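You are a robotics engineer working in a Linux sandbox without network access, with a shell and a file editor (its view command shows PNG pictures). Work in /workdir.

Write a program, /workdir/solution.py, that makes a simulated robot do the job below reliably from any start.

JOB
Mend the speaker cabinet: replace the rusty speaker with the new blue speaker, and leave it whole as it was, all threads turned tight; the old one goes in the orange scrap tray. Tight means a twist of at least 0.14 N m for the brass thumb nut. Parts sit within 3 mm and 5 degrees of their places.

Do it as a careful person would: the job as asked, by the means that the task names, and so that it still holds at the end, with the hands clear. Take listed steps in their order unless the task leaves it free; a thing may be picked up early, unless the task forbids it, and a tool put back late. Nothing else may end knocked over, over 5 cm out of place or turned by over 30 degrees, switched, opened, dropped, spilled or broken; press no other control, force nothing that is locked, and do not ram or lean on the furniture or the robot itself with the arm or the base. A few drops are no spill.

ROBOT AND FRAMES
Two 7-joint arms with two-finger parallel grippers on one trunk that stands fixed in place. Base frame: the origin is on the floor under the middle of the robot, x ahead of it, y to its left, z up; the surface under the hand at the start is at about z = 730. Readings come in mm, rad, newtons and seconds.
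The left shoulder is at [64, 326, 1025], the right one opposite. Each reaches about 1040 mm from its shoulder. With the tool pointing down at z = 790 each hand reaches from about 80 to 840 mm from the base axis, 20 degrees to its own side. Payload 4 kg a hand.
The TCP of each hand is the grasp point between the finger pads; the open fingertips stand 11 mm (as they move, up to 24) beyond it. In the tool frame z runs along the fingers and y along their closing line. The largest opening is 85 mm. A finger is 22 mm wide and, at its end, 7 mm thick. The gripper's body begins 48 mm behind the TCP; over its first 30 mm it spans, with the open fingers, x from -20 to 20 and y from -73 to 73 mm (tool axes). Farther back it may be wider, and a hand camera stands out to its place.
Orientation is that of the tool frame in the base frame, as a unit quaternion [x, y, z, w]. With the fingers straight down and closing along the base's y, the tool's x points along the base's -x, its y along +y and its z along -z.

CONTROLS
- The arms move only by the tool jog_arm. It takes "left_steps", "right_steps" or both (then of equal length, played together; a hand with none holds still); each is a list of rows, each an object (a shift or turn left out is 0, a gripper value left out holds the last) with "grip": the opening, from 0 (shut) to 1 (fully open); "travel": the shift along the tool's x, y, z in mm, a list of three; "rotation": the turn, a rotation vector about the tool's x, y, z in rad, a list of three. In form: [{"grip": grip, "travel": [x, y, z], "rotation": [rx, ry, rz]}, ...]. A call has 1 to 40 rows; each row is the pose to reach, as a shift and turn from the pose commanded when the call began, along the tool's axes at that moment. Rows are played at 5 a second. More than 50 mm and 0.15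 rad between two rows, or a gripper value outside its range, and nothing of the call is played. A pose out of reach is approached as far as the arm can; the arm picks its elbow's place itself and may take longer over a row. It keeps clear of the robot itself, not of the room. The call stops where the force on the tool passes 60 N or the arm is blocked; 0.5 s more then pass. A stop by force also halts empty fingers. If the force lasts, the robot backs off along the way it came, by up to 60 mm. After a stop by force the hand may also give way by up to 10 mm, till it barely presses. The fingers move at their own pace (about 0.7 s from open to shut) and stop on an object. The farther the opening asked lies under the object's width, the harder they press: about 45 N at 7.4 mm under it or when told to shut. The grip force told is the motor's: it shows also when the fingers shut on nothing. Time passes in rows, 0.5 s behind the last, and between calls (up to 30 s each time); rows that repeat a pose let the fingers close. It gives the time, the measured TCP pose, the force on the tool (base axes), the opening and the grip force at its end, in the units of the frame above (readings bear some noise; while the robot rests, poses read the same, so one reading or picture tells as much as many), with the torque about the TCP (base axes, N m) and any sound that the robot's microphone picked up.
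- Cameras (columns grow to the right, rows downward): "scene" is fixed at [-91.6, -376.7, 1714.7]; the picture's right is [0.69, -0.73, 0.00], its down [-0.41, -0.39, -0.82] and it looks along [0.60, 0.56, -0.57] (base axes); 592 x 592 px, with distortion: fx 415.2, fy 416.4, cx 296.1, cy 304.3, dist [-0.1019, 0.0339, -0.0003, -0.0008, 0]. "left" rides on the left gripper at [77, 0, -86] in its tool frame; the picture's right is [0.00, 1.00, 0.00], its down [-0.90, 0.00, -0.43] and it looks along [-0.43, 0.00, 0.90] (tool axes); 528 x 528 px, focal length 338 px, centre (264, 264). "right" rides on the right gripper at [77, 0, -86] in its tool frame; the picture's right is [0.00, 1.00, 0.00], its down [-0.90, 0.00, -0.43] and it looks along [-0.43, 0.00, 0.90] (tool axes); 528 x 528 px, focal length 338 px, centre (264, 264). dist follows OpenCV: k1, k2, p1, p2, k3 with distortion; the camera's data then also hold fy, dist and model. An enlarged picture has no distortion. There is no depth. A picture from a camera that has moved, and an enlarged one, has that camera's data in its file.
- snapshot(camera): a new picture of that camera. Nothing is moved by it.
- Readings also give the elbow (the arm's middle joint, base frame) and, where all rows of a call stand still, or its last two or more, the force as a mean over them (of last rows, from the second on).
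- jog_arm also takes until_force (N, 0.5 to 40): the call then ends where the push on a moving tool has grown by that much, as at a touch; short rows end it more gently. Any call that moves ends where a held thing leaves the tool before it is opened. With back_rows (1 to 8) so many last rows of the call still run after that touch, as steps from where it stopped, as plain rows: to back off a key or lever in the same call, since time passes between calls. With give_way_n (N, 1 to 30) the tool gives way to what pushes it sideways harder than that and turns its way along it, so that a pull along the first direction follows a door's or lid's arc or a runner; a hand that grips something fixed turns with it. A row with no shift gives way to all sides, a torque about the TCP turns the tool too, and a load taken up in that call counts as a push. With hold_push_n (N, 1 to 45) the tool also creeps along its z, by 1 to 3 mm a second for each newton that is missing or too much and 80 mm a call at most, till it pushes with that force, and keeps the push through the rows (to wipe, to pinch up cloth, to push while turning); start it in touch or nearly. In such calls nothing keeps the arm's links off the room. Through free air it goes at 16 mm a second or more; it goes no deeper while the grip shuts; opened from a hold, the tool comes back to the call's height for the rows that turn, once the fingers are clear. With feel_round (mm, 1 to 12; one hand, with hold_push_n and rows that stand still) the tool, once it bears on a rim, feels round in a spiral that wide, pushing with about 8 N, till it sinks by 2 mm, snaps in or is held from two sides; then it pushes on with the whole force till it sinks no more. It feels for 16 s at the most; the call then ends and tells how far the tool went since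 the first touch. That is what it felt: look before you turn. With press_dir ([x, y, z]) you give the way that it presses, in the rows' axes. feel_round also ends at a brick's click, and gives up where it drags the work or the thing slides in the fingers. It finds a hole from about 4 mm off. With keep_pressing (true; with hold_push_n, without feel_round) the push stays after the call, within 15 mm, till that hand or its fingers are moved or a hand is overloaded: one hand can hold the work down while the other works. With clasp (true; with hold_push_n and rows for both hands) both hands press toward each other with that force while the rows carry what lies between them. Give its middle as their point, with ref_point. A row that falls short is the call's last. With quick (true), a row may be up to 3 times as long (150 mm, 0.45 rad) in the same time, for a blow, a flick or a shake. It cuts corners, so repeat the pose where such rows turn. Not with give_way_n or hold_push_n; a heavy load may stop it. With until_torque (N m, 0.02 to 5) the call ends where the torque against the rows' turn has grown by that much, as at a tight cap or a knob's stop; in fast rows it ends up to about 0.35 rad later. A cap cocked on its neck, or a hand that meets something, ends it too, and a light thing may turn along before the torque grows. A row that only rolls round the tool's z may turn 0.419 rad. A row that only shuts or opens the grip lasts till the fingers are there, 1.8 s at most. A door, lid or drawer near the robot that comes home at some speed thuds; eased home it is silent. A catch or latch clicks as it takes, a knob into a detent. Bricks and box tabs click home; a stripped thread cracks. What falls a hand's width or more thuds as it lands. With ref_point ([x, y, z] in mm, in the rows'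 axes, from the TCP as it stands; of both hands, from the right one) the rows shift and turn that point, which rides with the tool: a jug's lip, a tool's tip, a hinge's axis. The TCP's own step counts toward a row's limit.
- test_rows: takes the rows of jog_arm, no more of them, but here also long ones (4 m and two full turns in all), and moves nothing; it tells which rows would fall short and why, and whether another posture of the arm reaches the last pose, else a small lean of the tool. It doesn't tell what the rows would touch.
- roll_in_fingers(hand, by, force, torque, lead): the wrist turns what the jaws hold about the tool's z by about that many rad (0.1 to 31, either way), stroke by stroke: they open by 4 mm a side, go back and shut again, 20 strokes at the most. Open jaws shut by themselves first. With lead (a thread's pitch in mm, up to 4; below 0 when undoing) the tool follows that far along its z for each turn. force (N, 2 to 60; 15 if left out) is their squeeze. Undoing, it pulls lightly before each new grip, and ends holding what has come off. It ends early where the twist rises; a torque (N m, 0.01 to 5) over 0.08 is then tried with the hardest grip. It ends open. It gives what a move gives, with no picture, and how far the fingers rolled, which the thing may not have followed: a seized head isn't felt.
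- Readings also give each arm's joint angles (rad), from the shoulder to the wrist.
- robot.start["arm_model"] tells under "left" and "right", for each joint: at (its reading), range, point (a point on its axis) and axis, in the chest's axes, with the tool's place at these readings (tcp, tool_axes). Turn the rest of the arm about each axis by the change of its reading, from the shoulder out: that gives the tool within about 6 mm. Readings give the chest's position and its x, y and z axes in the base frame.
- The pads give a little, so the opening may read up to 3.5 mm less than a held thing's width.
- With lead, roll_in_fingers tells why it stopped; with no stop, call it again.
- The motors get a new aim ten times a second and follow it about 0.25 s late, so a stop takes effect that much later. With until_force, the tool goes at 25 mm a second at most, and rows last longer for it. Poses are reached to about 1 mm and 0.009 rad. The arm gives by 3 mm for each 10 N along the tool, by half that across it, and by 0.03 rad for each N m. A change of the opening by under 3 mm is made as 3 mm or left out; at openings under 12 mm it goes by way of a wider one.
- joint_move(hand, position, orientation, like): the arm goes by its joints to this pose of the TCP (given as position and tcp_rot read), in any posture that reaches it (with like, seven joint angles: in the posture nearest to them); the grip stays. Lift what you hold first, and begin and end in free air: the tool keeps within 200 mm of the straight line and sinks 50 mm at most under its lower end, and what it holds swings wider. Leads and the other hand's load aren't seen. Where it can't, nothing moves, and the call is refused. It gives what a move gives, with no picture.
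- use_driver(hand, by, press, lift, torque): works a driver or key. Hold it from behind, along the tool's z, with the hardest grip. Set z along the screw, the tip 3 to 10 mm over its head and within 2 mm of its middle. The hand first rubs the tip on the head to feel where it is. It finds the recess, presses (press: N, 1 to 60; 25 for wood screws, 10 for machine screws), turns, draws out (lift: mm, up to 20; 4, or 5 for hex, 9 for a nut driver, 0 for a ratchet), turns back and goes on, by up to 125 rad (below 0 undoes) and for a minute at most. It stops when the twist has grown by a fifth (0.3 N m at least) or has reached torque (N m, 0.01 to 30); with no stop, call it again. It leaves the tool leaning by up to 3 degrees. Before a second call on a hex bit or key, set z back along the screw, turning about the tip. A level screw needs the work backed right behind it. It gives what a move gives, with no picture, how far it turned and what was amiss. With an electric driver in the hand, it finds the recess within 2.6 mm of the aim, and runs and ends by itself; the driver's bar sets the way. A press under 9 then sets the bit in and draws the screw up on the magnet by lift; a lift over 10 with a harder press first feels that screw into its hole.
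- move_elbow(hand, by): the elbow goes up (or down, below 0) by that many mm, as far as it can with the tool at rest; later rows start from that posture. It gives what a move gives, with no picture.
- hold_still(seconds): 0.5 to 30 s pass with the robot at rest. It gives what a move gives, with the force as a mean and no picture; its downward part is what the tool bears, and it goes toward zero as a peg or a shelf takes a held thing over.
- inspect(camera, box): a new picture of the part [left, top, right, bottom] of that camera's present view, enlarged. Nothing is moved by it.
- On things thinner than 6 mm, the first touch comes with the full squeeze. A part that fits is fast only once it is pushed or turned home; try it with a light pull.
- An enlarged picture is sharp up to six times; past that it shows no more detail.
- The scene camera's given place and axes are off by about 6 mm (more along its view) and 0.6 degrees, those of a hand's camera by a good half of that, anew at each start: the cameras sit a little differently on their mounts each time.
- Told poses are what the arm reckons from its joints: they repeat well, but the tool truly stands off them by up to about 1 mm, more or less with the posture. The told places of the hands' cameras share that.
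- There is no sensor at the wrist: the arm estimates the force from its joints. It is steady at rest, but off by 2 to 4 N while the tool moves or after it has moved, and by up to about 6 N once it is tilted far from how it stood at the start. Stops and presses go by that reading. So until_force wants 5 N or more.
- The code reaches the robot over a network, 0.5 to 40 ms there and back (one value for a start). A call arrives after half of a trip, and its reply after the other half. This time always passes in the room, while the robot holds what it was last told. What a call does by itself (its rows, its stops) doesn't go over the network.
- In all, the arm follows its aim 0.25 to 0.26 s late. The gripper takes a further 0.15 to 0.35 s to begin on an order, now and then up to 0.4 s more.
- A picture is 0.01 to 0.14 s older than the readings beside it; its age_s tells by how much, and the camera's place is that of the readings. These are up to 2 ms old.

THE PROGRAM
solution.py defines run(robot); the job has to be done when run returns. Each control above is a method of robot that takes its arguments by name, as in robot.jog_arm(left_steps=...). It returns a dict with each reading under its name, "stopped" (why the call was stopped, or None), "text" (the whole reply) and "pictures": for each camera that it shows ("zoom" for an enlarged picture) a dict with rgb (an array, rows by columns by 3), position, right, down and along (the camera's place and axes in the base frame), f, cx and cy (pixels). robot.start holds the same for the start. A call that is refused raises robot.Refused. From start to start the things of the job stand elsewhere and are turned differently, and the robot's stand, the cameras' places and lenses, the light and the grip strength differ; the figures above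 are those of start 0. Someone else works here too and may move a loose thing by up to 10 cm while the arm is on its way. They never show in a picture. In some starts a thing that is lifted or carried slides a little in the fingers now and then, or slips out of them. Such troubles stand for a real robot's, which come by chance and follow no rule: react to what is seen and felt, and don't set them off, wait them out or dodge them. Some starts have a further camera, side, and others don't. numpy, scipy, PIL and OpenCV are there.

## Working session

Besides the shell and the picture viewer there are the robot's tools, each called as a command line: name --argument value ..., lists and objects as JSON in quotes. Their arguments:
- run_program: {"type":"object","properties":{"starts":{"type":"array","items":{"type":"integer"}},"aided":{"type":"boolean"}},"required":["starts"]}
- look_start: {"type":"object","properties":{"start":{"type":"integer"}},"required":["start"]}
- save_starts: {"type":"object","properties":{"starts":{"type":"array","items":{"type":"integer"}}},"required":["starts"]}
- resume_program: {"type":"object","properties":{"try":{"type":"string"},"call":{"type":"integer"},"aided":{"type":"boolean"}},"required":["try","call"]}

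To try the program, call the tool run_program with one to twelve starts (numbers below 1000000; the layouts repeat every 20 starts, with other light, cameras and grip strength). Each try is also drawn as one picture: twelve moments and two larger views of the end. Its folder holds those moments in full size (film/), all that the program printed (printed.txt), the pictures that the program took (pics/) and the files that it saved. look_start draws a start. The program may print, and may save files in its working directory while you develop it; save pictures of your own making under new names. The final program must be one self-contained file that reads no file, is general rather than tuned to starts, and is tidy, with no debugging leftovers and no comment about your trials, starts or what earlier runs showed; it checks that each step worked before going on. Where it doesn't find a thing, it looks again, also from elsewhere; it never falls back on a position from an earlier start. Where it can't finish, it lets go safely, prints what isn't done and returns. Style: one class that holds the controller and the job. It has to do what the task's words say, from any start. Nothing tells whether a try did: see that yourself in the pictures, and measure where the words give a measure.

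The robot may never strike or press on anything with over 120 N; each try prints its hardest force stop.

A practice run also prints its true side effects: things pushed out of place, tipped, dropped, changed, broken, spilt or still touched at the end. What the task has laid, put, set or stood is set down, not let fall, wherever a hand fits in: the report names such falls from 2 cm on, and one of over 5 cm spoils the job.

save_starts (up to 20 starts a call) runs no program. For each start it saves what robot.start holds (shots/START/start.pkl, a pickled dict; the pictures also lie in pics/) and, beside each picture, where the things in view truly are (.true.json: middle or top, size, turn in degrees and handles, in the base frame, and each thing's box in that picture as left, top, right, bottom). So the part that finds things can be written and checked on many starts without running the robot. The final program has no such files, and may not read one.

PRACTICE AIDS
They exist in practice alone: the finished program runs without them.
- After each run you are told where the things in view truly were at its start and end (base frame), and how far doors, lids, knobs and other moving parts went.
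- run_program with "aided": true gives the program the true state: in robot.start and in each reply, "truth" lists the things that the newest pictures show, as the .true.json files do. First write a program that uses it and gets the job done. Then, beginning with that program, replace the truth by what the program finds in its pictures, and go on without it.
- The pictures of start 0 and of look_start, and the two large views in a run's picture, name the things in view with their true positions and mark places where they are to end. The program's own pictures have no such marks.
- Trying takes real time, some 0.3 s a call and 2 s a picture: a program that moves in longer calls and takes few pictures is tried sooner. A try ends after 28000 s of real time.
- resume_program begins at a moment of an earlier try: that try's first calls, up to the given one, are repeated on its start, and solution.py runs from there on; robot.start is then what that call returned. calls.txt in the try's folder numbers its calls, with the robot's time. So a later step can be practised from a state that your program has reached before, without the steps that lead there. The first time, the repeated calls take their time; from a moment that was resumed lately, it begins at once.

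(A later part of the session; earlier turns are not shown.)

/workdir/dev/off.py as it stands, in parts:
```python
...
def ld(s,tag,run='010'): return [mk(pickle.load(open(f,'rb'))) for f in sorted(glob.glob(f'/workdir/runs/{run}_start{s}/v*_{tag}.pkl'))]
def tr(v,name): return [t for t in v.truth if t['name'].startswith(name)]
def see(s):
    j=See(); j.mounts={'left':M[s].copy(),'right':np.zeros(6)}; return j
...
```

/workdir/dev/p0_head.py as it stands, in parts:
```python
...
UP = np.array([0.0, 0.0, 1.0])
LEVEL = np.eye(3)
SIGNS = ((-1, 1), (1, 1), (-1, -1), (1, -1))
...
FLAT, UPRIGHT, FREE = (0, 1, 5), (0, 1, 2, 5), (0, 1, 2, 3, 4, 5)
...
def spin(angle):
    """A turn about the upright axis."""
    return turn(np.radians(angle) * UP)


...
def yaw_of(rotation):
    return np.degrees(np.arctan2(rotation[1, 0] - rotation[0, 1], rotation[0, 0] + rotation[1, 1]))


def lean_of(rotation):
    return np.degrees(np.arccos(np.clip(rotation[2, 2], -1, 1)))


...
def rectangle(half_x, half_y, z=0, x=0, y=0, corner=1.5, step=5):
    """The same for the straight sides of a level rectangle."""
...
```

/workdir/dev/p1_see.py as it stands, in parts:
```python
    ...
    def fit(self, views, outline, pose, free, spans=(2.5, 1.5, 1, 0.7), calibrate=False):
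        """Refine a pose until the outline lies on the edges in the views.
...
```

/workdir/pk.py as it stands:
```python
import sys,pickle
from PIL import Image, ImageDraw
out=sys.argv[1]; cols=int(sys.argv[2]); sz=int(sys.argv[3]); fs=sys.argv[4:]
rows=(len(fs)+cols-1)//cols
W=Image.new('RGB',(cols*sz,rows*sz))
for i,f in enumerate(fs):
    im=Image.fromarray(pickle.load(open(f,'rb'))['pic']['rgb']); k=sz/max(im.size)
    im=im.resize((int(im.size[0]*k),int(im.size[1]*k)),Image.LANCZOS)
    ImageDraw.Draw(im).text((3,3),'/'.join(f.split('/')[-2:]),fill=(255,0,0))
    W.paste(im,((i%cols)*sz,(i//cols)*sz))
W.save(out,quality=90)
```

```bash
cd /workdir/runs && for s in 3 5 6; do echo == $s; grep -B7 -A2 "the force on the tool changed" 010_start$s/printed.txt | grep -v true | cut -c1-105 | awk '$5+0>795 && $5+0<850 || /^--/' | tail -48; done
```

```text
== 3
 391.1 move  [631.9  91.  836.1] 132/0 err [-0.1  0.   0.3] [-0.1  0.  -0.2] F [-0.9, -0.2, -1.2] Tz 0.12
--
 506.8 grip  [730.1  90.9 806.4] 135/0 err [ 0.1 -0.1  0.6] [-0.1  0.  -0.1] F [0.6, 0.1, -1.0] Tz -0.05 
 507.5 move  [730.1  91.  836. ] 135/0 err [0.1 0.  0.2] [-0.1  0.  -0. ] F [-1.5, 0.2, -0.4] Tz 0.06 g 1
--
 534.0 move  [679.5 138.5 830.8] 45/15 err [ 0.3  0.3 -0.4] [ 0.1  0.1 -0.2] F [-0.2, 1.1, -5.8] Tz -0.11
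 535.1 move  [679.3 138.3 836.9] 45/15 err [ 0.1  0.1 -0.3] [ 0.1  0.1 -0. ] F [-0.4, -0.4, -4.9] Tz -0.0
--
 566.2 move  [680.7 145.  848.4] -83/35 err [ 0.4 -0.7  0.7] [-0.1  0.1 -0. ] F [1.4, -0.6, -1.0] Tz 0.02
 566.9 move  [680.4 146.  846.7] -83/35 err [ 0.1  0.3 -1. ] [-0.1  0.1 -0. ] F [0.8, -0.8, -1.9] Tz 0.13
 567.7 move  [680.2 146.4 835.4] -82/35 err [-0.1  0.7 -0.3] [ 0.  -0.   0.1] F [1.7, -0.2, -3.5] Tz 0.11
 569.2 move  [680.2 146.3 836.4] -82/35 err [-0.1  0.6  0.7] [ 0.1  0.1 -0. ] F [2.2, -1.5, -4.3] Tz 0.01
 569.9 move  [680.3 146.1 835.1] -82/35 err [-0.   0.4 -0.6] [ 0.1  0.1 -0. ] F [1.9, -1.1, -3.9] Tz 0.03
 573.1 move  [680.9 145.3 814.3] -82/35 err [ 0.6 -0.4  0. ] [ 0.2  0.1 -0. ] F [0.6, 0.4, -0.7] Tz 0.21 
 574.2 still [680.9 145.2 814.3] -82/35 err [ 0.6 -0.5  0. ] [ 0.2  0.1 -0. ] F [0.2, 0.6, -1.2] Tz 0.19 
--
 601.7 move  [631.8 188.6 837.8] 141/0 err [-0.2 -0.4 -0.2] [-0.1 -0.1  0.1] F [-0.8, 0.4, -0.2] Tz 0.1 g
 602.4 move  [632.2 188.6 837.4] 141/0 err [ 0.2 -0.4 -0.6] [-0.1 -0.1  0.1] F [-0.1, 0.8, -0.8] Tz 0.08 
 603.2 move  [632.1 189.9 838.6] 141/0 err [0.1 0.9 0.6] [-0.1 -0.1  0.2] F [0.5, 0.1, -0.9] Tz -0.02 g 1
 604.3 move  [632.1 189.1 813. ] 141/0 err [0.1 0.1 0. ] [ 0.4  0.1 -0.4] F [1.6, -1.0, 0.4] Tz 0.14 g 18
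 606.2 move  [632.2 189.2 806.6] 141/0 err [0.2 0.2 0. ] [ 0.4  0.1 -0.4] F [0.0, -0.1, -1.8] Tz 0.16 g 1
 606.9 move  [631.7 189.5 799.1] 141/0 err [-0.3  0.5  0.6] [ 0.3  0.  -0.4] F [-0.2, 0.1, 0.7] Tz 0.25 g
--
 739.8 move  [730.5 189.6 838.1] 143/0 err [0.5 0.6 0.1] [ 0.   0.  -0.1] F [-0.9, -0.8, -0.5] Tz 0.07 g 
 740.5 move  [729.5 188.6 838.1] 143/0 err [-0.5 -0.4  0.1] [0.  0.  0.4] F [0.6, -0.5, -1.1] Tz -0.01 g 
 741.2 move  [730.5 189.  838. ] 143/0 err [0.5 0.  0. ] [ 0.   0.  -0.1] F [-0.1, -0.7, 0.6] Tz -0.03 g 
 742.4 move  [730.2 188.9 813. ] 143/0 err [ 0.2 -0.1  0. ] [ 0.   0.  -0.1] F [-0.1, -0.5, 1.7] Tz 0.02 
 744.5 move  [730.7 188.7 801.5] 143/0 err [ 0.7 -0.3  0. ] [ 0.   0.  -0.1] F [-1.1, 0.0, 1.7] Tz 0.12 g
 745.3 move  [730.7 188.7 801.5] 143/0 err [ 0.7 -0.3  3. ] [ 0.   0.  -0.1] F [-2.6, 0.3, 5.9] Tz 0.13 g
--
 903.9 move  [631.3  91.4 838.1] 132/0 err [-0.7  0.4  0.1] [-0.1 -0.2 -0.2] F [0.8, -0.4, 0.4] Tz -0.05 
 904.7 move  [632.3  91.5 837.6] 132/0 err [ 0.3  0.5 -0.4] [-0.  -0.1 -0.2] F [0.4, -1.3, 0.2] Tz 0.01 g
 905.4 move  [632.3  90.8 838.4] 132/0 err [ 0.3 -0.2  0.4] [0.  0.4 0.3] F [2.1, -0.1, 0.1] Tz 0.14 g 18
 906.6 move  [631.8  90.6 813.2] 132/0 err [-0.2 -0.4  0.2] [0.  0.  0.3] F [0.8, -0.8, 0.1] Tz 0.22 g 18
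 907.3 move  [631.8  90.8 813. ] 132/0 err [-0.2 -0.2  0. ] [ 0.   0.1 -0.2] F [0.4, -1.2, -0.4] Tz 0.19 
 908.9 move  [631.5  91.2 808. ] 132/0 err [-0.5  0.2  0. ] [ 0.   0.1 -0.2] F [-0.7, -0.2, -0.4] Tz 0.06
 909.7 move  [631.4  91.9 800.6] 132/0 err [-0.6  0.9  2.1] [ 0.   0.1 -0.2] F [-1.1, -0.5, 5.1] Tz 0.24 
--
1043.4 move  [730.2  90.5 838.3] 135/0 err [ 0.2 -0.5  0.3] [ 0.1  0.2 -0.3] F [0.4, 2.0, 0.4] Tz 0.13 g 
1044.2 move  [730.2  91.5 838.1] 135/0 err [0.2 0.5 0.1] [ 0.1 -0.3  0.2] F [-0.9, 0.2, 1.5] Tz 0.16 g 18
1044.9 move  [730.1  91.3 838. ] 135/0 err [0.1 0.3 0. ] [-0.5  0.2 -0.3] F [-0.5, -0.6, 0.7] Tz 0.19 g 1
1046.1 move  [729.6  91.1 812.6] 135/0 err [-0.4  0.1 -0.4] [-0.5  0.2 -0.3] F [0.8, -1.0, 1.1] Tz 0.28 g
1046.8 move  [730.1  91.1 813.1] 135/0 err [0.1 0.1 0.1] [0.1 0.2 0.2] F [0.9, -1.8, 0.9] Tz 0.2 g 18.2 4
1049.0 move  [729.7  91.  800.4] 135/0 err [-0.3  0.   0. ] [ 0.  -0.3  0.2] F [1.3, 0.3, 0.8] Tz 0.16 g 
1049.8 move  [729.7  91.  800.4] 135/0 err [-0.3  0.   1.9] [ 0.1 -0.1  0.2] F [-2.6, 1.0, 4.3] Tz 0.16 g
--
1207.0 move  [680.8 140.  844.3] 90/0 err [-0.2  0.   0. ] [-0.  -0.2 -0.2] F [1.0, 0.3, 1.0] Tz 0.03 g 1
1208.0 move  [681.1 140.  844.2] 90/0 err [0.1 0.  3.9] [-0.  -0.2 -0.2] F [0.3, 0.5, 4.9] Tz 0.03 g 18.2
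== 5
--
 495.0 grip  [731.8 190.6 807.9] 143/0 err [ 0.8 -0.4  2.1] [-0.1 -0.2 -0.1] F [1.3, -1.3, -0.3] Tz -0.09
 495.9 move  [732.1 191.7 837.5] 143/0 err [1.1 0.7 1.7] [ 0.  -0.3 -0. ] F [1.9, -3.0, -2.2] Tz 0.1 g 18
--
 521.3 move  [683.2 239.6 830.1] -85/0 err [ 1.2 -0.4  1.1] [-0.1 -0.6 -0.1] F [2.4, -1.4, -6.0] Tz 0.06 
 522.5 move  [682.6 239.9 836.3] -85/0 err [ 0.6 -0.1  1.3] [-0.1 -0.5 -0.1] F [1.7, 0.7, -5.2] Tz 0.06 g
 528.0 move  [569.  -70.4 835.2] -175/0 err [ 1.  -0.4  0.2] [-0.2 -0.5  0.3] F [0.9, -0.7, -3.3] Tz 0.12
 531.0 move  [570.6 -69.9 800.3] -175/0 err [2.6 0.1 0. ] [-0.6 -0.5  0.3] F [-0.3, -1.2, -2.2] Tz 0.09 g
 532.1 grip  [569.9 -70.5 799.8] -175/0 err [ 1.9 -0.5 -0.5] [ 0.1 -0.5  0.2] F [0.8, -0.5, -1.3] Tz 0.18
--
 556.2 move  [680.  242.  846.8] -34/15 err [ 0.1  0.6 -0.4] [-0.2  0.   0.2] F [1.7, -1.3, -3.3] Tz 0.11
 557.0 move  [680.  241.8 846.9] -34/15 err [ 0.1  0.4 -0.3] [-0.2  0.   0.1] F [1.7, -1.2, -3.3] Tz 0.11
 557.9 move  [679.9 239.7 835.5] -34/15 err [-1.   0.3  0.3] [-0.2  0.   0.1] F [2.4, -1.8, -5.3] Tz 0.24
 558.6 move  [681.7 239.2 834.8] -34/15 err [ 0.8 -0.2 -0.4] [ 0.2 -0.2 -0.4] F [3.1, -0.3, -4.3] Tz 0.08
 559.5 move  [680.6 240.1 835.2] -34/15 err [-0.3  0.7  0. ] [-0.2  0.2  0.2] F [1.1, -1.3, -4.5] Tz 0.16
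 562.8 move  [680.6 239.9 814.3] -34/15 err [-0.3  0.5  0. ] [-0.2 -0.2 -0. ] F [0.9, -0.6, -0.4] Tz 0.05
 563.8 still [680.7 239.8 814.6] -34/15 err [-0.2  0.4  0.3] [-0.  -0.1 -0. ] F [1.2, -3.2, -1.6] Tz 0.19
--
 588.7 move  [632.3 289.5 837.5] 151/0 err [-0.7  0.5 -0.5] [0.  0.1 0.2] F [1.5, -0.5, 0.7] Tz 0.25 g 17
 589.5 move  [632.8 288.6 837. ] 151/0 err [-0.2 -0.4 -1. ] [0.2 0.3 0.1] F [1.4, -1.2, -0.2] Tz 0.21 g 1
 590.2 move  [632.7 289.3 839.3] 151/0 err [-0.3  0.3  1.3] [-0.2 -0.2  0.1] F [2.0, -2.0, -1.9] Tz 0.06 
 591.3 move  [633.7 288.9 813.3] 151/0 err [ 0.7 -0.1  0.3] [-0.3 -0.1  0.1] F [0.5, 1.2, -1.9] Tz 0.27 g
 592.1 move  [632.6 289.8 813.2] 151/0 err [-0.4  0.8  0.2] [-0.3 -0.1 -0.5] F [1.7, -0.6, -1.6] Tz 0.22 
 592.8 move  [632.6 288.4 813.1] 151/0 err [-0.4 -0.6  0.1] [ 0.4 -0.1  0.1] F [0.7, -1.3, -1.7] Tz 0.13 
 594.4 move  [632.8 288.2 808.3] 151/0 err [-0.2 -0.8  0. ] [ 0.4 -0.1  0.1] F [2.3, -1.5, 0.0] Tz 0.26 g
 595.2 move  [632.9 288.3 808.3] 151/0 err [-0.1 -0.7  9.8] [ 0.3 -0.3  0.1] F [-1.9, -2.1, 15.9] Tz 0.26
--
 718.0 move  [730.7 288.6 837.6] 152/0 err [-0.3 -0.4 -0.4] [ 0.1 -0.1 -0.2] F [0.4, -1.1, -0.8] Tz 0.19 
 718.8 move  [731.8 289.5 839.2] 152/0 err [0.8 0.5 1.2] [-0.1  0.   0.3] F [1.4, -1.7, -1.1] Tz 0.15 g 1
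 719.5 move  [730.4 288.9 836.8] 152/0 err [-0.6 -0.1 -1.2] [-0.1  0.1  0.3] F [2.1, -0.6, -0.1] Tz 0.21 
 720.6 move  [730.8 289.2 811.6] 152/0 err [-0.2  0.2 -1.4] [ 0.1 -0.1 -0.2] F [0.4, -0.7, -1.2] Tz 0.22 
 722.5 move  [731.1 288.7 802.1] 152/0 err [ 0.1 -0.3  0. ] [ 0.1 -0.1 -0.2] F [0.6, -2.4, -2.4] Tz 0.27 
 723.3 move  [731.2 288.1 799.7] 152/0 err [ 0.2 -0.9  1.2] [ 0.2 -0.2 -0.2] F [2.5, -1.4, -1.2] Tz 0.19 
--
 862.7 move  [633.2 191.3 837.7] 141/0 err [ 0.2  0.3 -0.3] [0.3 0.  0.2] F [2.4, -1.6, -0.6] Tz 0.09 g 1
 863.9 move  [632.9 190.9 812.7] 141/0 err [-0.1 -0.1 -0.3] [0.4 0.1 0.2] F [2.1, -1.2, 1.1] Tz 0.02 g 17
 866.3 move  [632.7 190.8 801. ] 141/0 err [-0.3 -0.2  0. ] [0.3 0.1 0.1] F [1.2, -0.6, 0.0] Tz 0.2 g 17.
 867.0 move  [632.7 190.8 801. ] 141/0 err [-0.3 -0.2  2.5] [0.3 0.1 0.1] F [-1.1, -1.3, 3.6] Tz 0.21 g 1
--
1009.8 move  [731.  190.7 838.8] 143/0 err [ 0.  -0.3  0.8] [-0.  -0.1 -0.1] F [1.3, -1.1, -1.0] Tz 0.06 
1011.0 move  [730.5 191.3 813. ] 143/0 err [-0.5  0.3  0. ] [ 0.1 -0.  -0.1] F [2.9, -0.5, -1.2] Tz 0.24 
1011.7 move  [731.  190.4 813.1] 143/0 err [ 0.  -0.6  0.1] [ 0.1 -0.  -0.1] F [1.2, 0.2, -1.9] Tz 0.25 g
1012.5 move  [730.9 190.9 813.6] 143/0 err [-0.1 -0.1  0.6] [-0.1  0.   0.2] F [1.9, -1.4, -1.4] Tz 0.05 
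1014.6 move  [730.8 191.  801.5] 143/0 err [-0.2  0.   0. ] [-0.1  0.   0.2] F [0.4, 0.1, -1.2] Tz 0.15 g
1015.4 move  [730.9 191.  801.5] 143/0 err [-0.1  0.   3. ] [-0.2  0.2  0.2] F [-2.8, -0.1, 3.2] Tz 0.16 
--
1163.5 move  [682.7 241.3 846.9] 90/0 err [0.7 0.3 0. ] [-0.1  0.2  0. ] F [0.5, -0.6, 0.0] Tz 0.26 g 17.
1164.5 move  [682.8 241.2 846.9] 90/0 err [0.8 0.2 4. ] [-0.1  0.2  0. ] F [-0.3, -0.6, 4.1] Tz 0.27 g 17
== 6
--
 482.8 grip  [729.7 139.9 806.1] 139/0 err [-0.3 -0.1  0.3] [ 0.   0.  -0.2] F [-0.1, 1.0, -1.6] Tz -0.18
 483.5 move  [729.6 140.6 835.8] 139/0 err [-0.4  0.6 -0. ] [ 0.   0.  -0.2] F [-0.8, -0.4, 0.4] Tz -0.06
--
 507.7 move  [680.8 188.1 828.9] -90/0 err [-0.2 -0.9 -0.1] [-0.2  0.1  0.1] F [-0.9, 1.3, -5.0] Tz -0.17
 509.6 move  [680.9 189.2 834.3] -90/0 err [-0.1  0.2 -0.7] [-0.2  0.2  0.1] F [-0.3, -0.8, -3.8] Tz -0.0
--
 539.7 move  [679.  189.9 846.4] -30/15 err [ 0.2 -0.4 -0.8] [-0.  0. -0.] F [-1.2, 0.6, -3.4] Tz -0.03 g
 540.5 move  [678.5 190.5 847.2] -30/15 err [-0.3  0.2  0. ] [-0.  -0.1 -0. ] F [-0.7, 0.4, -3.9] Tz -0.1
 541.2 move  [678.9 191.  835.8] -30/15 err [ 0.1 -0.3  0.6] [-0.  -0.1 -0. ] F [0.2, -0.2, -3.3] Tz -0.0
 544.6 move  [678.6 190.9 813.1] -30/15 err [-0.2 -0.4  0. ] [ 0.1 -0.1 -0. ] F [1.3, 0.2, -1.4] Tz -0.12
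 545.6 still [678.5 191.  813.1] -30/15 err [-0.3 -0.3  0. ] [ 0.1 -0.1  0.1] F [1.2, 0.0, -1.4] Tz -0.06
--
 570.8 move  [631.8 238.5 838.8] 146/0 err [-0.2  0.5  0.8] [ 0.1 -0.   0.1] F [-0.9, 0.1, 0.7] Tz 0.04 g
 571.5 move  [632.8 237.6 837.2] 146/0 err [ 0.8 -0.4 -0.8] [0.1 0.1 0.1] F [-0.7, 0.3, 0.6] Tz 0.0 g 18.
 572.2 move  [631.4 238.2 838.4] 146/0 err [-0.6  0.2  0.4] [-0.4 -0.1  0.1] F [0.2, -0.4, -0.3] Tz 0.0 g
 573.4 move  [630.8 237.8 813.2] 146/0 err [-1.2 -0.2  0.2] [-0.3 -0.  -0.1] F [-2.0, 0.2, 0.1] Tz -0.07 
 574.1 move  [632.5 238.2 812.9] 146/0 err [ 0.5  0.2 -0.1] [-0.3 -0.  -0.1] F [-2.6, 0.2, 0.1] Tz -0.07 
 574.8 move  [632.5 238.1 812.9] 146/0 err [ 0.5  0.1 -0.1] [ 0.4  0.1 -0.1] F [-0.3, 0.8, 0.7] Tz -0.11 
 577.1 move  [631.9 238.3 800.3] 146/0 err [-0.1  0.3  0. ] [ 0.3  0.2 -0.1] F [0.8, 1.7, 2.8] Tz -0.09 g
 577.9 move  [631.9 238.3 800.3] 146/0 err [-0.1  0.3  1.8] [ 0.3  0.2 -0.1] F [-0.3, 1.7, 6.1] Tz -0.1 g
--
 700.8 move  [730.5 237.5 838.5] 147/0 err [ 0.5 -0.5  0.5] [ 0.2  0.2 -0.3] F [0.1, 0.6, -1.3] Tz -0.17 
 701.5 move  [729.2 238.1 837.8] 147/0 err [-0.8  0.1 -0.2] [-0.2 -0.2  0.2] F [0.7, 0.8, -0.7] Tz -0.13 
 702.4 move  [729.5 238.  837.7] 147/0 err [-0.5  0.  -0.3] [-0.1  0.  -0.1] F [0.6, 0.3, -0.7] Tz -0.11 
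 703.5 move  [730.  237.8 812.7] 147/0 err [ 0.  -0.2 -0.3] [-0.1  0.  -0.1] F [-0.3, -0.4, 0.6] Tz 0.0 g
 705.6 move  [729.9 238.4 800.2] 147/0 err [-0.1  0.4  0. ] [ 0.   0.  -0.1] F [-1.0, 1.8, 2.3] Tz 0.03 g
 706.4 move  [729.9 238.4 800.2] 147/0 err [-0.1  0.4  1.7] [ 0.   0.  -0.1] F [-1.1, 1.5, 3.7] Tz 0.04 g
--
 842.9 move  [632.7 139.4 838.8] 137/0 err [ 0.7 -0.6  0.8] [-0.1  0.  -0.2] F [-0.1, -1.5, -0.8] Tz -0.1
 843.6 move  [631.4 139.9 838. ] 137/0 err [-0.6 -0.1  0. ] [-0.1  0.   0.3] F [0.9, -1.6, -0.2] Tz -0.05
 844.3 move  [632.4 140.9 837.4] 137/0 err [ 0.4  0.9 -0.6] [-0.1  0.  -0.1] F [0.7, -1.7, -0.7] Tz -0.11
 845.4 move  [631.6 140.5 811.8] 137/0 err [-0.4  0.5 -1.2] [-0.1  0.1 -0.2] F [1.1, -1.0, 0.7] Tz -0.05 
 846.1 move  [632.1 140.2 813.1] 137/0 err [0.1 0.2 0.1] [-0.1  0.  -0.2] F [0.3, -0.4, -0.7] Tz -0.1 g 1
 848.7 move  [632.5 140.  799.7] 137/0 err [0.5 0.  0. ] [ 0.2 -0.1  0.2] F [1.3, -2.0, 0.9] Tz 0.03 g 18
 849.5 move  [632.5 140.  799.7] 137/0 err [0.5 0.  1.2] [ 0.2 -0.1  0.2] F [0.6, -1.7, 2.7] Tz 0.02 g 18
--
 987.6 move  [730.5 140.1 840. ] 139/0 err [0.5 0.1 2. ] [-0.1 -0.2  0.1] F [-0.1, 0.6, 0.2] Tz 0.01 g 18
 988.3 move  [729.6 140.6 835.8] 139/0 err [-0.4  0.6 -2.2] [0.  0.  0.1] F [0.2, 0.0, 0.6] Tz 0.0 g 18.0
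 989.2 move  [730.1 139.1 837.7] 139/0 err [ 0.1 -0.9 -0.3] [0.2 0.3 0.1] F [-0.6, -1.4, -0.7] Tz -0.05 g
 990.3 move  [729.5 139.5 813.8] 139/0 err [-0.5 -0.5  0.8] [ 0.2  0.2 -0. ] F [0.4, -0.2, -0.4] Tz -0.12
 991.0 move  [730.5 140.2 812.7] 139/0 err [ 0.5  0.2 -0.3] [-0.  -0.1  0.1] F [0.0, 0.0, 0.2] Tz -0.04 g
 991.8 move  [730.5 140.2 812.5] 139/0 err [ 0.5  0.2 -0.5] [ 0.1 -0.1  0.1] F [0.4, -0.4, 0.2] Tz -0.03 
 993.8 move  [730.6 139.8 800.8] 139/0 err [ 0.6 -0.2  0. ] [-0.1 -0.2  0.1] F [1.4, -0.8, 0.1] Tz 0.03 g
 994.5 move  [730.6 139.8 800.8] 139/0 err [ 0.6 -0.2  2.3] [ 0.1 -0.1  0.1] F [1.8, -1.1, 2.8] Tz 0.01 g
--
1144.4 move  [681.1 189.  843.9] 90/0 err [0.1 0.  0. ] [-0.2  0.1 -0.2] F [-1.3, -0.9, 0.8] Tz 0.04 g 18
1145.3 move  [681.1 189.1 843.8] 90/0 err [0.1 0.1 3.9] [-0.2  0.1 -0.2] F [-2.1, -2.0, 5.1] Tz 0.05 g 18
```

```bash
cd /workdir/runs && grep -h " rif " */printed.txt | sed 's/.*\[\x27fingers/fingers/' | sed 's/rolled: [0-9.-]*/rolled: X/' | sort | uniq -c | sort -rn | head -20; grep -h " rif " 011*/printed.txt 010_start14/printed.txt 2>/dev/null| cut -c1-330; grep -ho "heard[^]]*" */printed.txt | sort | uniq -c | sort -rn | head; grep -h -o "stopped in row [0-9]* ([a-z ]*): [^']*" */printed.txt | sed 's/row [0-9]*/row N/' | cut -c1-170 | sort | uniq -c | sort -rn | head
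```

```text
     29 fingers rolled: X', 'strokes: 2', 'stopped: the twist at the wrist rose to the torque asked for']
      6 fingers rolled: X', 'strokes: 1']
      2 fingers rolled: X', 'strokes: 2']
      1 1131.0 rif   [632.4  41.8 795.7] -119/0 err [0. 0. 0.] [-0.   0.3  0. ] F [-1.1, 0.5, -0.8] Tz -0.1 g 27.9 0.1 q4,7 0.991 1.41 ['stops so far: 2, the hardest at 64 N', 'fingers rolled: X', 'strokes: 1']
      1 1001.9 rif   [730.5 140.8 794.9] -88/0 err [0. 0. 0.] [-0.3  0.4  0. ] F [-1.4, 1.4, -1.3] Tz -0.15 g 12.9 0.1 q4,7 0.588 1.1 ['stops so far: 2, the hardest at 64 N', 'fingers rolled: X', 'strokes: 1']
      1  898.0 rif   [729.6 189.8 795.1] -29/0 err [0. 0. 0.] [-0.  -0.1 -0. ] F [1.1, -1.1, -0.9] Tz 0.01 g 27.9 0.1 q4,7 0.745 0.543 ['stops so far: 1', 'fingers rolled: X', 'strokes: 2', 'stopped: the twist at the wrist rose to the torque asked for']
      1  806.1 rif   [632.8 139.4 798.4] 21/0 err [0. 0. 0.] [-0.1 -0.2  0. ] F [-2.2, 0.3, 0.4] Tz -0.05 g 0.0 36.6 q4,7 1.203 -0.838 ['stops so far: 1', 'fingers rolled: X', 'strokes: 0', 'stopped: the jaws are shut, and hold nothing']
      1  730.3 rif   [631.8 189.6 795.2] 11/0 err [0. 0. 0.] [-0.1 -0.1  0. ] F [0.6, 0.8, 0.2] Tz 0.0 g 29.6 0.0 q4,7 1.297 -0.037 ['stops so far: 1', 'fingers rolled: X', 'strokes: 2', 'stopped: the twist at the wrist rose to the torque asked for']
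     16 heard: pop'
     10 heard: snap'
      2 heard'
      1 heard: thud, thud', 'stops so far: 4, the hardest at 86 N'
      1 heard: snap', 'stops so far: 1'
    178 stopped in row N (left hand): the force on the tool changed by as much as was asked; the commanded pose now lies on the row
     92 stopped in row N (left hand): the torque grew by the amount asked; the commanded pose is now the measured one
      7 stopped in row N (left hand): the held thing left the tool; the commanded pose is now the measured one
      5 stopped in row N (left hand): the arm was blocked; the commanded pose is now the measured one
      1 stopped in row N (left hand): the force on the tool passed its limit at 86 N (the readings are from after the stop); the commanded pose is now the mea
      1 stopped in row N (left hand): the force on the tool passed its limit at 73 N (the readings are from after the stop); the commanded pose is now the mea
      1 stopped in row N (left hand): the force on the tool passed its limit at 72 N (the readings are from after the stop); the commanded pose is now the mea
      1 stopped in row N (left hand): the force on the tool passed its limit at 68 N (the readings are from after the stop); the commanded pose is now the mea
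      1 stopped in row N (left hand): the force on the tool passed its limit at 67 N (the readings are from after the stop); the commanded pose is now the mea
      1 stopped in row N (left hand): the force on the tool passed its limit at 64 N (the readings are from after the stop); the commanded pose is now the mea
```

```bash
cd /workdir && python3 pk.py /tmp/a.jpg 4 400 runs/010_start2/v030_old_held.pkl runs/010_start7/v030_old_held.pkl runs/010_start5/v030_old_held.pkl runs/010_start34/v030_old_held.pkl runs/010_start2/v031_old_done.pkl runs/010_start7/v031_old_done.pkl runs/010_start34/v026_tray.pkl runs/010_start17/v026_tray.pkl
```

```text
(no output)
```

View /tmp/a.jpg

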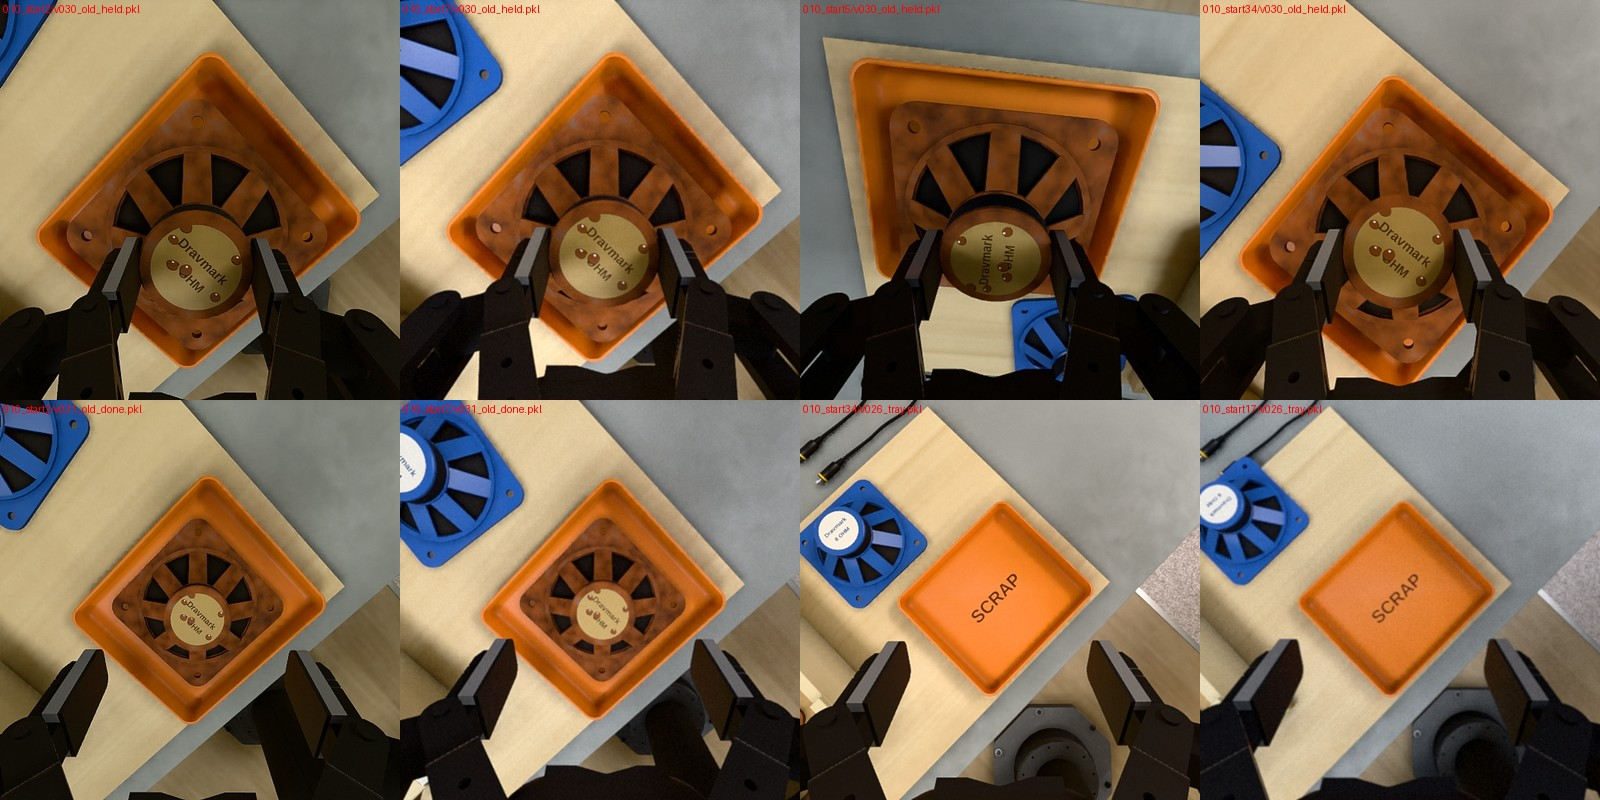

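```bash
cd /workdir/dev && cat > t9.py <<'EOF'
from off import *
OR=np.array([1,-1.3,0.]); OR2=np.array([1.,-0.5,-0.5])
for nm,col in (('r-1.3g',OR),('r-gb',OR2),('-b',-LEVEL[2])):
  for hx,hy,z in ((77,87,28),(77.5,87.5,27)):
    res=[]
    for s in S:
        j=see(s); rim=rectangle(hx,hy,z,corner=16); o=lambda e:[(rim,col)]
        for tag,k in (('tray',0),('old_held',1),('old_done',0)):
            vs=ld(s,tag)
            if len(vs)<=k or not tr(vs[k],'orange'): continue
            v=vs[k]; c=np.array(tr(v,'orange')[0]['centre']); p0=np.r_[c[:2],742.6]
            (p,R),q=j.fit([v],o,(p0+[2,-2,0],LEVEL),FLAT,(4,2.5,1.5))
            res.append((q,*abs(p-p0)[:2],yaw_of(R)))
    res=np.array(res); print(nm,hx,'qmin',np.sort(res[:,0])[:5],'mean',res.mean(0),'max',abs(res).max(0))
for s in S:
    j=see(s); line='%d'%s
    v=ld(s,'old')[0]; c=np.array(tr(v,'rusty')[0]['centre'])-24*UP
    (p,R),q=j.fit([v],j.speaker_outline,(c+[1,1,.6],LEVEL),FLAT); line+=' old q%.2f %s'%(q,(p-c).round(1))
    for tag in ('old_hover','old_held','old_done','new_hover','new_held'):
        for v in ld(s,tag):
            t=tr(v,'rusty' if 'old' in tag else 'new')
            if not t: continue
            t=t[0]; c=np.array(t['centre'])-24*UP
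            (p,R),q=j.fit([v],j.speaker_outline,(c+[2,-2,2],spin(t['yaw']+1.5)),FREE,(5,3,2,1.2,.8)); line+=' |%s q%.2f %.1f l%.1f'%(tag[0]+tag[4:6],q,norm(p-c),lean_of(R))
    for v in ld(s,'panel_held')+ld(s,'panel_park'):
        t=tr(v,'brown')[0]; c=np.array(t['centre'])-UP
        (p,R),q=j.fit([v],j.panel_outline,(c+[2,-2,2],spin(t['yaw']+91)),FREE,(4,3,2,1.2,.8)); line+=' |p q%.2f %.1f l%.1f'%(q,norm(p-c),lean_of(R))
    print(line)
for s in S:
    j=see(s); line='%d'%s
    vs=ld(s,'studs')
    if not vs: continue
    K=np.array(tr(vs[0],'cream')[0]['centre']); B=np.r_[K[:2]+[11,0],758.6]
    (B,RB),q=j.fit(vs,j.baffle_outline,(B,LEVEL),UPRIGHT)
    for v,(a,b) in zip(ld(s,'stud_hover'),SIGNS):
        g=B+RB@[49*a,49*b,0]
        (p,R),q=j.fit([v],j.stud_outline,(g,LEVEL),(0,1),(2,1.2,.8,.5)); line+=' | q%.2f %s'%(q,(p-g)[:2].round(2))
    print(line,B)
EOF
python3 t9.py
```

```text
r-1.3g 77 qmin [0.02 0.12 0.41 0.42 0.46] mean [ 0.73  0.71  0.5  -0.18] max [0.98 2.84 1.58 2.02]
r-1.3g 77.5 qmin [0.03 0.14 0.43 0.46 0.49] mean [ 0.76  0.64  0.56 -0.14] max [0.98 2.96 3.54 2.34]
r-gb 77 qmin [0.03 0.07 0.43 0.46 0.47] mean [ 0.74  0.6   0.47 -0.28] max [1.   2.95 1.97 2.  ]
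r-gb 77.5 qmin [0.02 0.08 0.45 0.5  0.54] mean [ 0.78  0.58  0.58 -0.28] max [0.99 2.2  4.55 1.66]
-b 77 qmin [0.12 0.14 0.28 0.33 0.34] mean [ 0.56  1.04  1.31 -0.34] max [0.94 2.78 2.77 0.95]
-b 77.5 qmin [0.11 0.15 0.21 0.26 0.32] mean [ 0.57  1.03  1.36 -0.32] max [0.97 2.64 2.89 1.78]
2 old q0.87 [0.2 0.9 0.6] |oho q0.84 1.1 l0.2 |ohe q0.93 1.4 l0.2 |ohe q0.95 1.1 l0.6 |odo q0.96 0.3 l0.2 |nho q0.95 1.1 l0.2 |nhe q0.94 2.0 l3.6 |nhe q0.98 0.2 l1.1 |nhe q0.96 0.8 l0.8 |p q0.99 1.1 l0.1 |p q0.95 0.8 l0.2 |p q1.00 1.3 l0.5 |p q0.93 1.3 l0.1 |p q0.98 1.4 l0.1
3 old q0.87 [ 0.4 -0.3  0.6] |oho q0.87 0.4 l0.2 |ohe q0.92 1.1 l0.1 |ohe q0.84 1.3 l0.4 |odo q0.94 0.8 l0.1 |nho q0.88 0.8 l0.1 |nhe q0.90 1.1 l0.1 |nhe q0.87 1.5 l0.2 |nhe q0.93 0.6 l0.2 |p q0.88 0.7 l0.2 |p q0.83 1.3 l0.2 |p q0.80 0.9 l0.3 |p q0.64 0.8 l0.4 |p q0.80 0.8 l0.2
5 old q0.81 [-0.4 -0.5  0.6] |oho q0.88 0.9 l0.1 |ohe q0.89 1.2 l0.1 |ohe q0.93 1.1 l0.5 |odo q0.96 1.3 l0.3 |nho q0.98 1.6 l0.2 |nhe q0.97 1.2 l0.2 |nhe q0.91 1.4 l0.4 |nhe q0.92 1.7 l0.6 |p q0.88 1.5 l0.3 |p q0.85 1.4 l0.3 |p q0.86 0.9 l0.3 |p q0.90 1.0 l0.8 |p q0.85 1.4 l0.3
6 old q0.84 [0.9 0.8 0.6] |oho q0.85 0.3 l0.3 |ohe q0.88 0.3 l0.4 |ohe q0.91 1.0 l0.3 |odo q0.94 1.6 l0.4 |nho q0.89 1.0 l0.3 |nhe q0.91 1.6 l0.3 |nhe q0.88 1.2 l0.3 |nhe q0.94 1.6 l0.5 |p q0.81 0.6 l0.3 |p q0.92 0.3 l0.2 |p q0.85 0.7 l0.2 |p q0.69 1.2 l1.4 |p q0.86 1.0 l0.2
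7 old q0.84 [-0.1 -0.8  0.6] |oho q0.86 2.8 l0.3 |ohe q0.95 0.8 l0.1 |ohe q0.91 1.4 l0.6 |odo q0.94 3.2 l0.2 |nho q0.91 0.9 l0.2 |nhe q0.98 0.5 l0.6 |nhe q0.97 1.5 l0.4 |nhe q0.96 1.3 l0.4 |p q0.82 0.7 l0.1 |p q0.87 0.9 l0.5 |p q0.80 1.4 l0.0 |p q0.72 2.3 l0.9 |p q0.85 1.1 l0.3
8 old q0.00 [1.  1.  0.6] |oho q0.86 0.7 l3.1 |ohe q0.91 1.1 l1.2 |ohe q0.87 0.8 l0.2 |odo q0.86 0.5 l0.2 |nho q0.95 0.5 l0.3 |nhe q0.98 0.9 l0.9 |nhe q0.50 1.7 l0.3 |nhe q0.00 3.5 l0.0 |p q0.94 1.1 l0.2 |p q0.97 0.6 l0.3
9 old q0.85 [-0.9  0.4  0.6] |oho q0.85 1.2 l0.3 |ohe q0.94 1.4 l0.2 |ohe q0.86 1.0 l0.2 |odo q0.94 1.0 l0.3 |nho q0.90 1.2 l0.1 |nhe q0.91 1.2 l0.2 |nhe q0.90 1.5 l0.4 |nhe q0.90 1.4 l0.3 |p q0.78 0.8 l0.5 |p q0.83 1.1 l0.2 |p q0.86 1.9 l0.4 |p q0.79 1.6 l1.0 |p q0.82 1.7 l0.4
10 old q0.84 [-0.6 -0.6  0.6] |oho q0.87 1.2 l0.2 |ohe q0.90 1.4 l0.6 |ohe q0.95 0.8 l0.5 |odo q0.94 1.8 l0.4 |nho q0.96 0.7 l0.2 |nhe q0.94 0.7 l0.2 |nhe q0.89 0.8 l0.2 |nhe q0.95 0.3 l0.2 |p q0.89 0.9 l0.4 |p q0.94 0.6 l0.3 |p q0.92 0.8 l0.3 |p q0.88 0.7 l0.5 |p q0.87 0.9 l0.3
11 old q0.87 [-0.6  0.2  0.6] |oho q0.84 0.8 l0.2 |ohe q0.96 1.0 l0.2 |ohe q0.85 0.6 l0.4 |odo q0.90 0.8 l0.2 |nho q0.88 0.9 l0.3 |nhe q0.82 1.0 l0.6 |nhe q0.91 0.9 l0.0 |nhe q0.91 0.9 l0.3 |p q0.77 1.0 l0.3 |p q0.88 0.7 l0.2 |p q0.81 1.2 l0.5 |p q0.62 0.9 l0.6 |p q0.80 0.8 l0.4
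17 old q0.81 [0.6 0.  0.6] |oho q0.83 0.6 l0.3 |ohe q0.91 0.9 l0.2 |ohe q0.87 0.7 l0.5 |odo q0.83 0.7 l0.1 |nho q0.80 0.8 l0.5 |nhe q0.85 1.1 l0.3 |nhe q0.88 2.0 l0.5 |nhe q0.86 1.3 l0.8 |p q0.72 0.3 l0.3 |p q0.85 1.1 l0.2 |p q0.77 0.7 l0.4 |p q0.60 0.6 l1.5 |p q0.75 0.8 l0.4
19 old q0.81 [-0.3  0.2  0.6] |oho q0.86 0.7 l0.3 |ohe q0.96 0.7 l0.3 |ohe q0.89 0.8 l0.8 |odo q0.94 1.0 l0.3 |nho q0.88 0.9 l0.5 |nhe q0.51 1.8 l2.3 |nhe q0.19 2.9 l1.3 |nhe q0.19 3.9 l3.9 |p q0.85 0.6 l0.4 |p q0.88 0.3 l0.2 |p q0.76 0.4 l0.3 |p q0.65 1.7 l0.3 |p q0.78 0.5 l0.2
34 old q0.86 [ 0.3 -0.3  0.6] |oho q0.89 1.0 l0.2 |ohe q0.92 0.5 l0.1 |ohe q0.94 1.1 l0.8 |odo q0.94 1.7 l0.2 |nho q0.96 1.1 l0.2 |nhe q0.95 1.3 l0.3 |nhe q0.97 0.7 l0.4 |nhe q0.98 0.9 l0.2 |p q0.89 1.2 l0.2 |p q0.94 1.3 l0.1 |p q0.92 1.1 l0.3 |p q0.90 0.8 l0.6 |p q0.91 1.2 l0.2
2 | q0.77 [-0.39  0.14] | q0.82 [ 0.46 -0.33] | q0.77 [-0.03 -1.65] | q0.86 [ 0.09 -1.65] [681.44 140.63 759.02]
3 | q0.41 [ 0.27 -0.03] | q0.59 [0.18 0.15] | q0.67 [-0.18  0.1 ] | q0.71 [0.26 0.06] [681.12 140.02 758.52]
5 | q0.67 [0.13 0.01] | q0.62 [ 0.37 -0.24] | q0.64 [-0.76  0.15] | q0.68 [-0.69 -0.42] [681.64 239.56 758.22]
6 | q0.59 [-0.42 -0.91] | q0.68 [-0.18  0.13] | q0.52 [ 0.28 -0.65] | q0.59 [ 0.29 -0.14] [681.46 189.34 758.13]
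7 | q0.82 [0.81 0.15] | q0.64 [0.46 0.2 ] | q0.77 [ 0.69 -0.29] | q0.50 [-0.1   0.72] [680.74  89.41 758.74]
8 [ 581.  -160.   758.6]
9 | q0.73 [ 0.41 -0.09] | q0.68 [ 0.63 -0.74] | q0.73 [-0.05 -0.27] | q0.52 [-0.06 -0.67] [680.52 140.11 759.1 ]
10 | q0.68 [-0.56 -0.2 ] | q0.76 [-0.23  1.65] | q0.67 [0.5  0.63] | q0.91 [0.81 1.19] [680.32 189.49 758.2 ]
11 | q0.77 [-0.1  -0.54] | q0.64 [-0.36  0.11] | q0.73 [ 0.12 -0.5 ] | q0.52 [0.39 0.03] [680.71 140.21 757.71]
17 | q0.64 [-0.29  0.08] | q0.73 [0.34 0.63] | q0.50 [0.11 0.27] | q0.57 [0.4  0.75] [680.27 139.91 758.94]
19 | q0.19 [ 0.13 -0.01] | q0.14 [-2.02  1.38] | q0.00 [0. 0.] | q0.23 [ 0.66 -0.96] [680.62  89.57 757.89]
34 | q0.73 [-0.13  0.06] | q0.62 [-0.08  0.31] | q0.77 [-0.22 -0.16] | q0.52 [-0.73  0.18] [680.47  38.79 758.7 ]
```

```bash
cd /workdir && df -h . | tail -1; du -sh runs; ls runs/010_start2/pics | head -8; ls runs/010_start2/pics | wc -l; cat runs/010_start2/pics/$(ls runs/010_start2/pics | grep json | sed -n 14p); grep -n "snapshot\|inspect" runs/010_start2/calls.txt | head -16; grep -h -A8 "new_down\|still" runs/010_start3/printed.txt | cut -c1-120 | tail -12
```

```text
/dev/vda        252G  2.7G   79G   4% /
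1.3G	runs
000_left.json
000_left.png
000_right.json
000_right.png
000_scene.json
000_scene.png
000_side.json
000_side.png
146
{"position": [680.9, 217.3, 948.3], "right": [1.0, 0.0045, -0.0005], "down": [0.0043, -0.902, 0.4316], "along": [0.0014, -0.4316, -0.902], "f": 337.7, "cx": 264.0, "cy": 264.0, "age_s": 0.026}3:3 24.4 s snapshot
6:6 27.0 s snapshot
9:9 31.0 s snapshot
12:12 34.3 s snapshot
15:15 38.1 s snapshot
18:18 42.1 s snapshot
21:21 46.0 s snapshot
25:25 49.0 s snapshot
31:31 54.6 s snapshot
35:35 57.7 s snapshot
38:38 61.5 s snapshot
43:43 69.1 s snapshot
46:46 74.2 s inspect
77:77 163.3 s inspect
81:81 169.5 s inspect
88:88 180.6 s inspect
 580.7 move  [680.3 145.3 813.9] -82/35 err [-0.  -0.4 -0.4] [-0.   0.1 -0.1] F [1.4, 0.9, -4.0] Tz 0.06 g 53.1 45.5 q4,
 582.0 grip  [680.4 145.2 814. ] -82/35 err [ 0.1 -0.5 -0.3] [-0.   0.1 -0.1] F [0.3, 0.7, -0.4] Tz 0.05 g 85.1 0.0 q4,7
--
 586.8 still [652.1 154.2 854. ] -25/25 err [-0.1  0.8 -0.5] [ 0.1  0.  -0.2] F [0.2, 0.3, 0.1] Tz 0.06 g 85.1 0.1 q4,7 
    true new blue speaker [681.0, 139.0, 782.0] 0.0 0
    true cream speaker cabinet [670.0, 140.0, 779.0] -90.0 0
 589.6 move  [559.9 418.7 892.9] 0/25 err [ 1.3 -1.3 -1.6] [-0.3  0.2 -0.3] F [-0.7, -0.4, -1.0] Tz 0.04 g 85.1 0.2 q4,7
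nut [632. 189. 779.] 0 -168.84753841285956 141.15246158714044
 591.0 move  [591.5 509.4 867.9] 0/0 err [ 1.5 -0.6 -2.1] [-0.5  0.   0.1] F [0.8, 0.0, -0.5] Tz 0.08 g 35.6 0.0 q4,7 1.
 592.7 move  [590.7 509.8 811.1] 0/0 err [ 0.7 -0.2 -0.9] [-0.3 -0.2  0.1] F [0.4, -1.5, -0.6] Tz 0.02 g 35.6 0.2 q4,7 1
    true brass thumb nut [591.0, 511.0, 754.0] 156.0 0
 594.7 move  [591.5 510.2 774.8] 0/0 err [ 0.5 -0.8 -1.2] [-0.3 -0.2  0.1] F [0.3, -0.4, -0.2] Tz 0.03 g 35.6 0.1 q4,7 1
```

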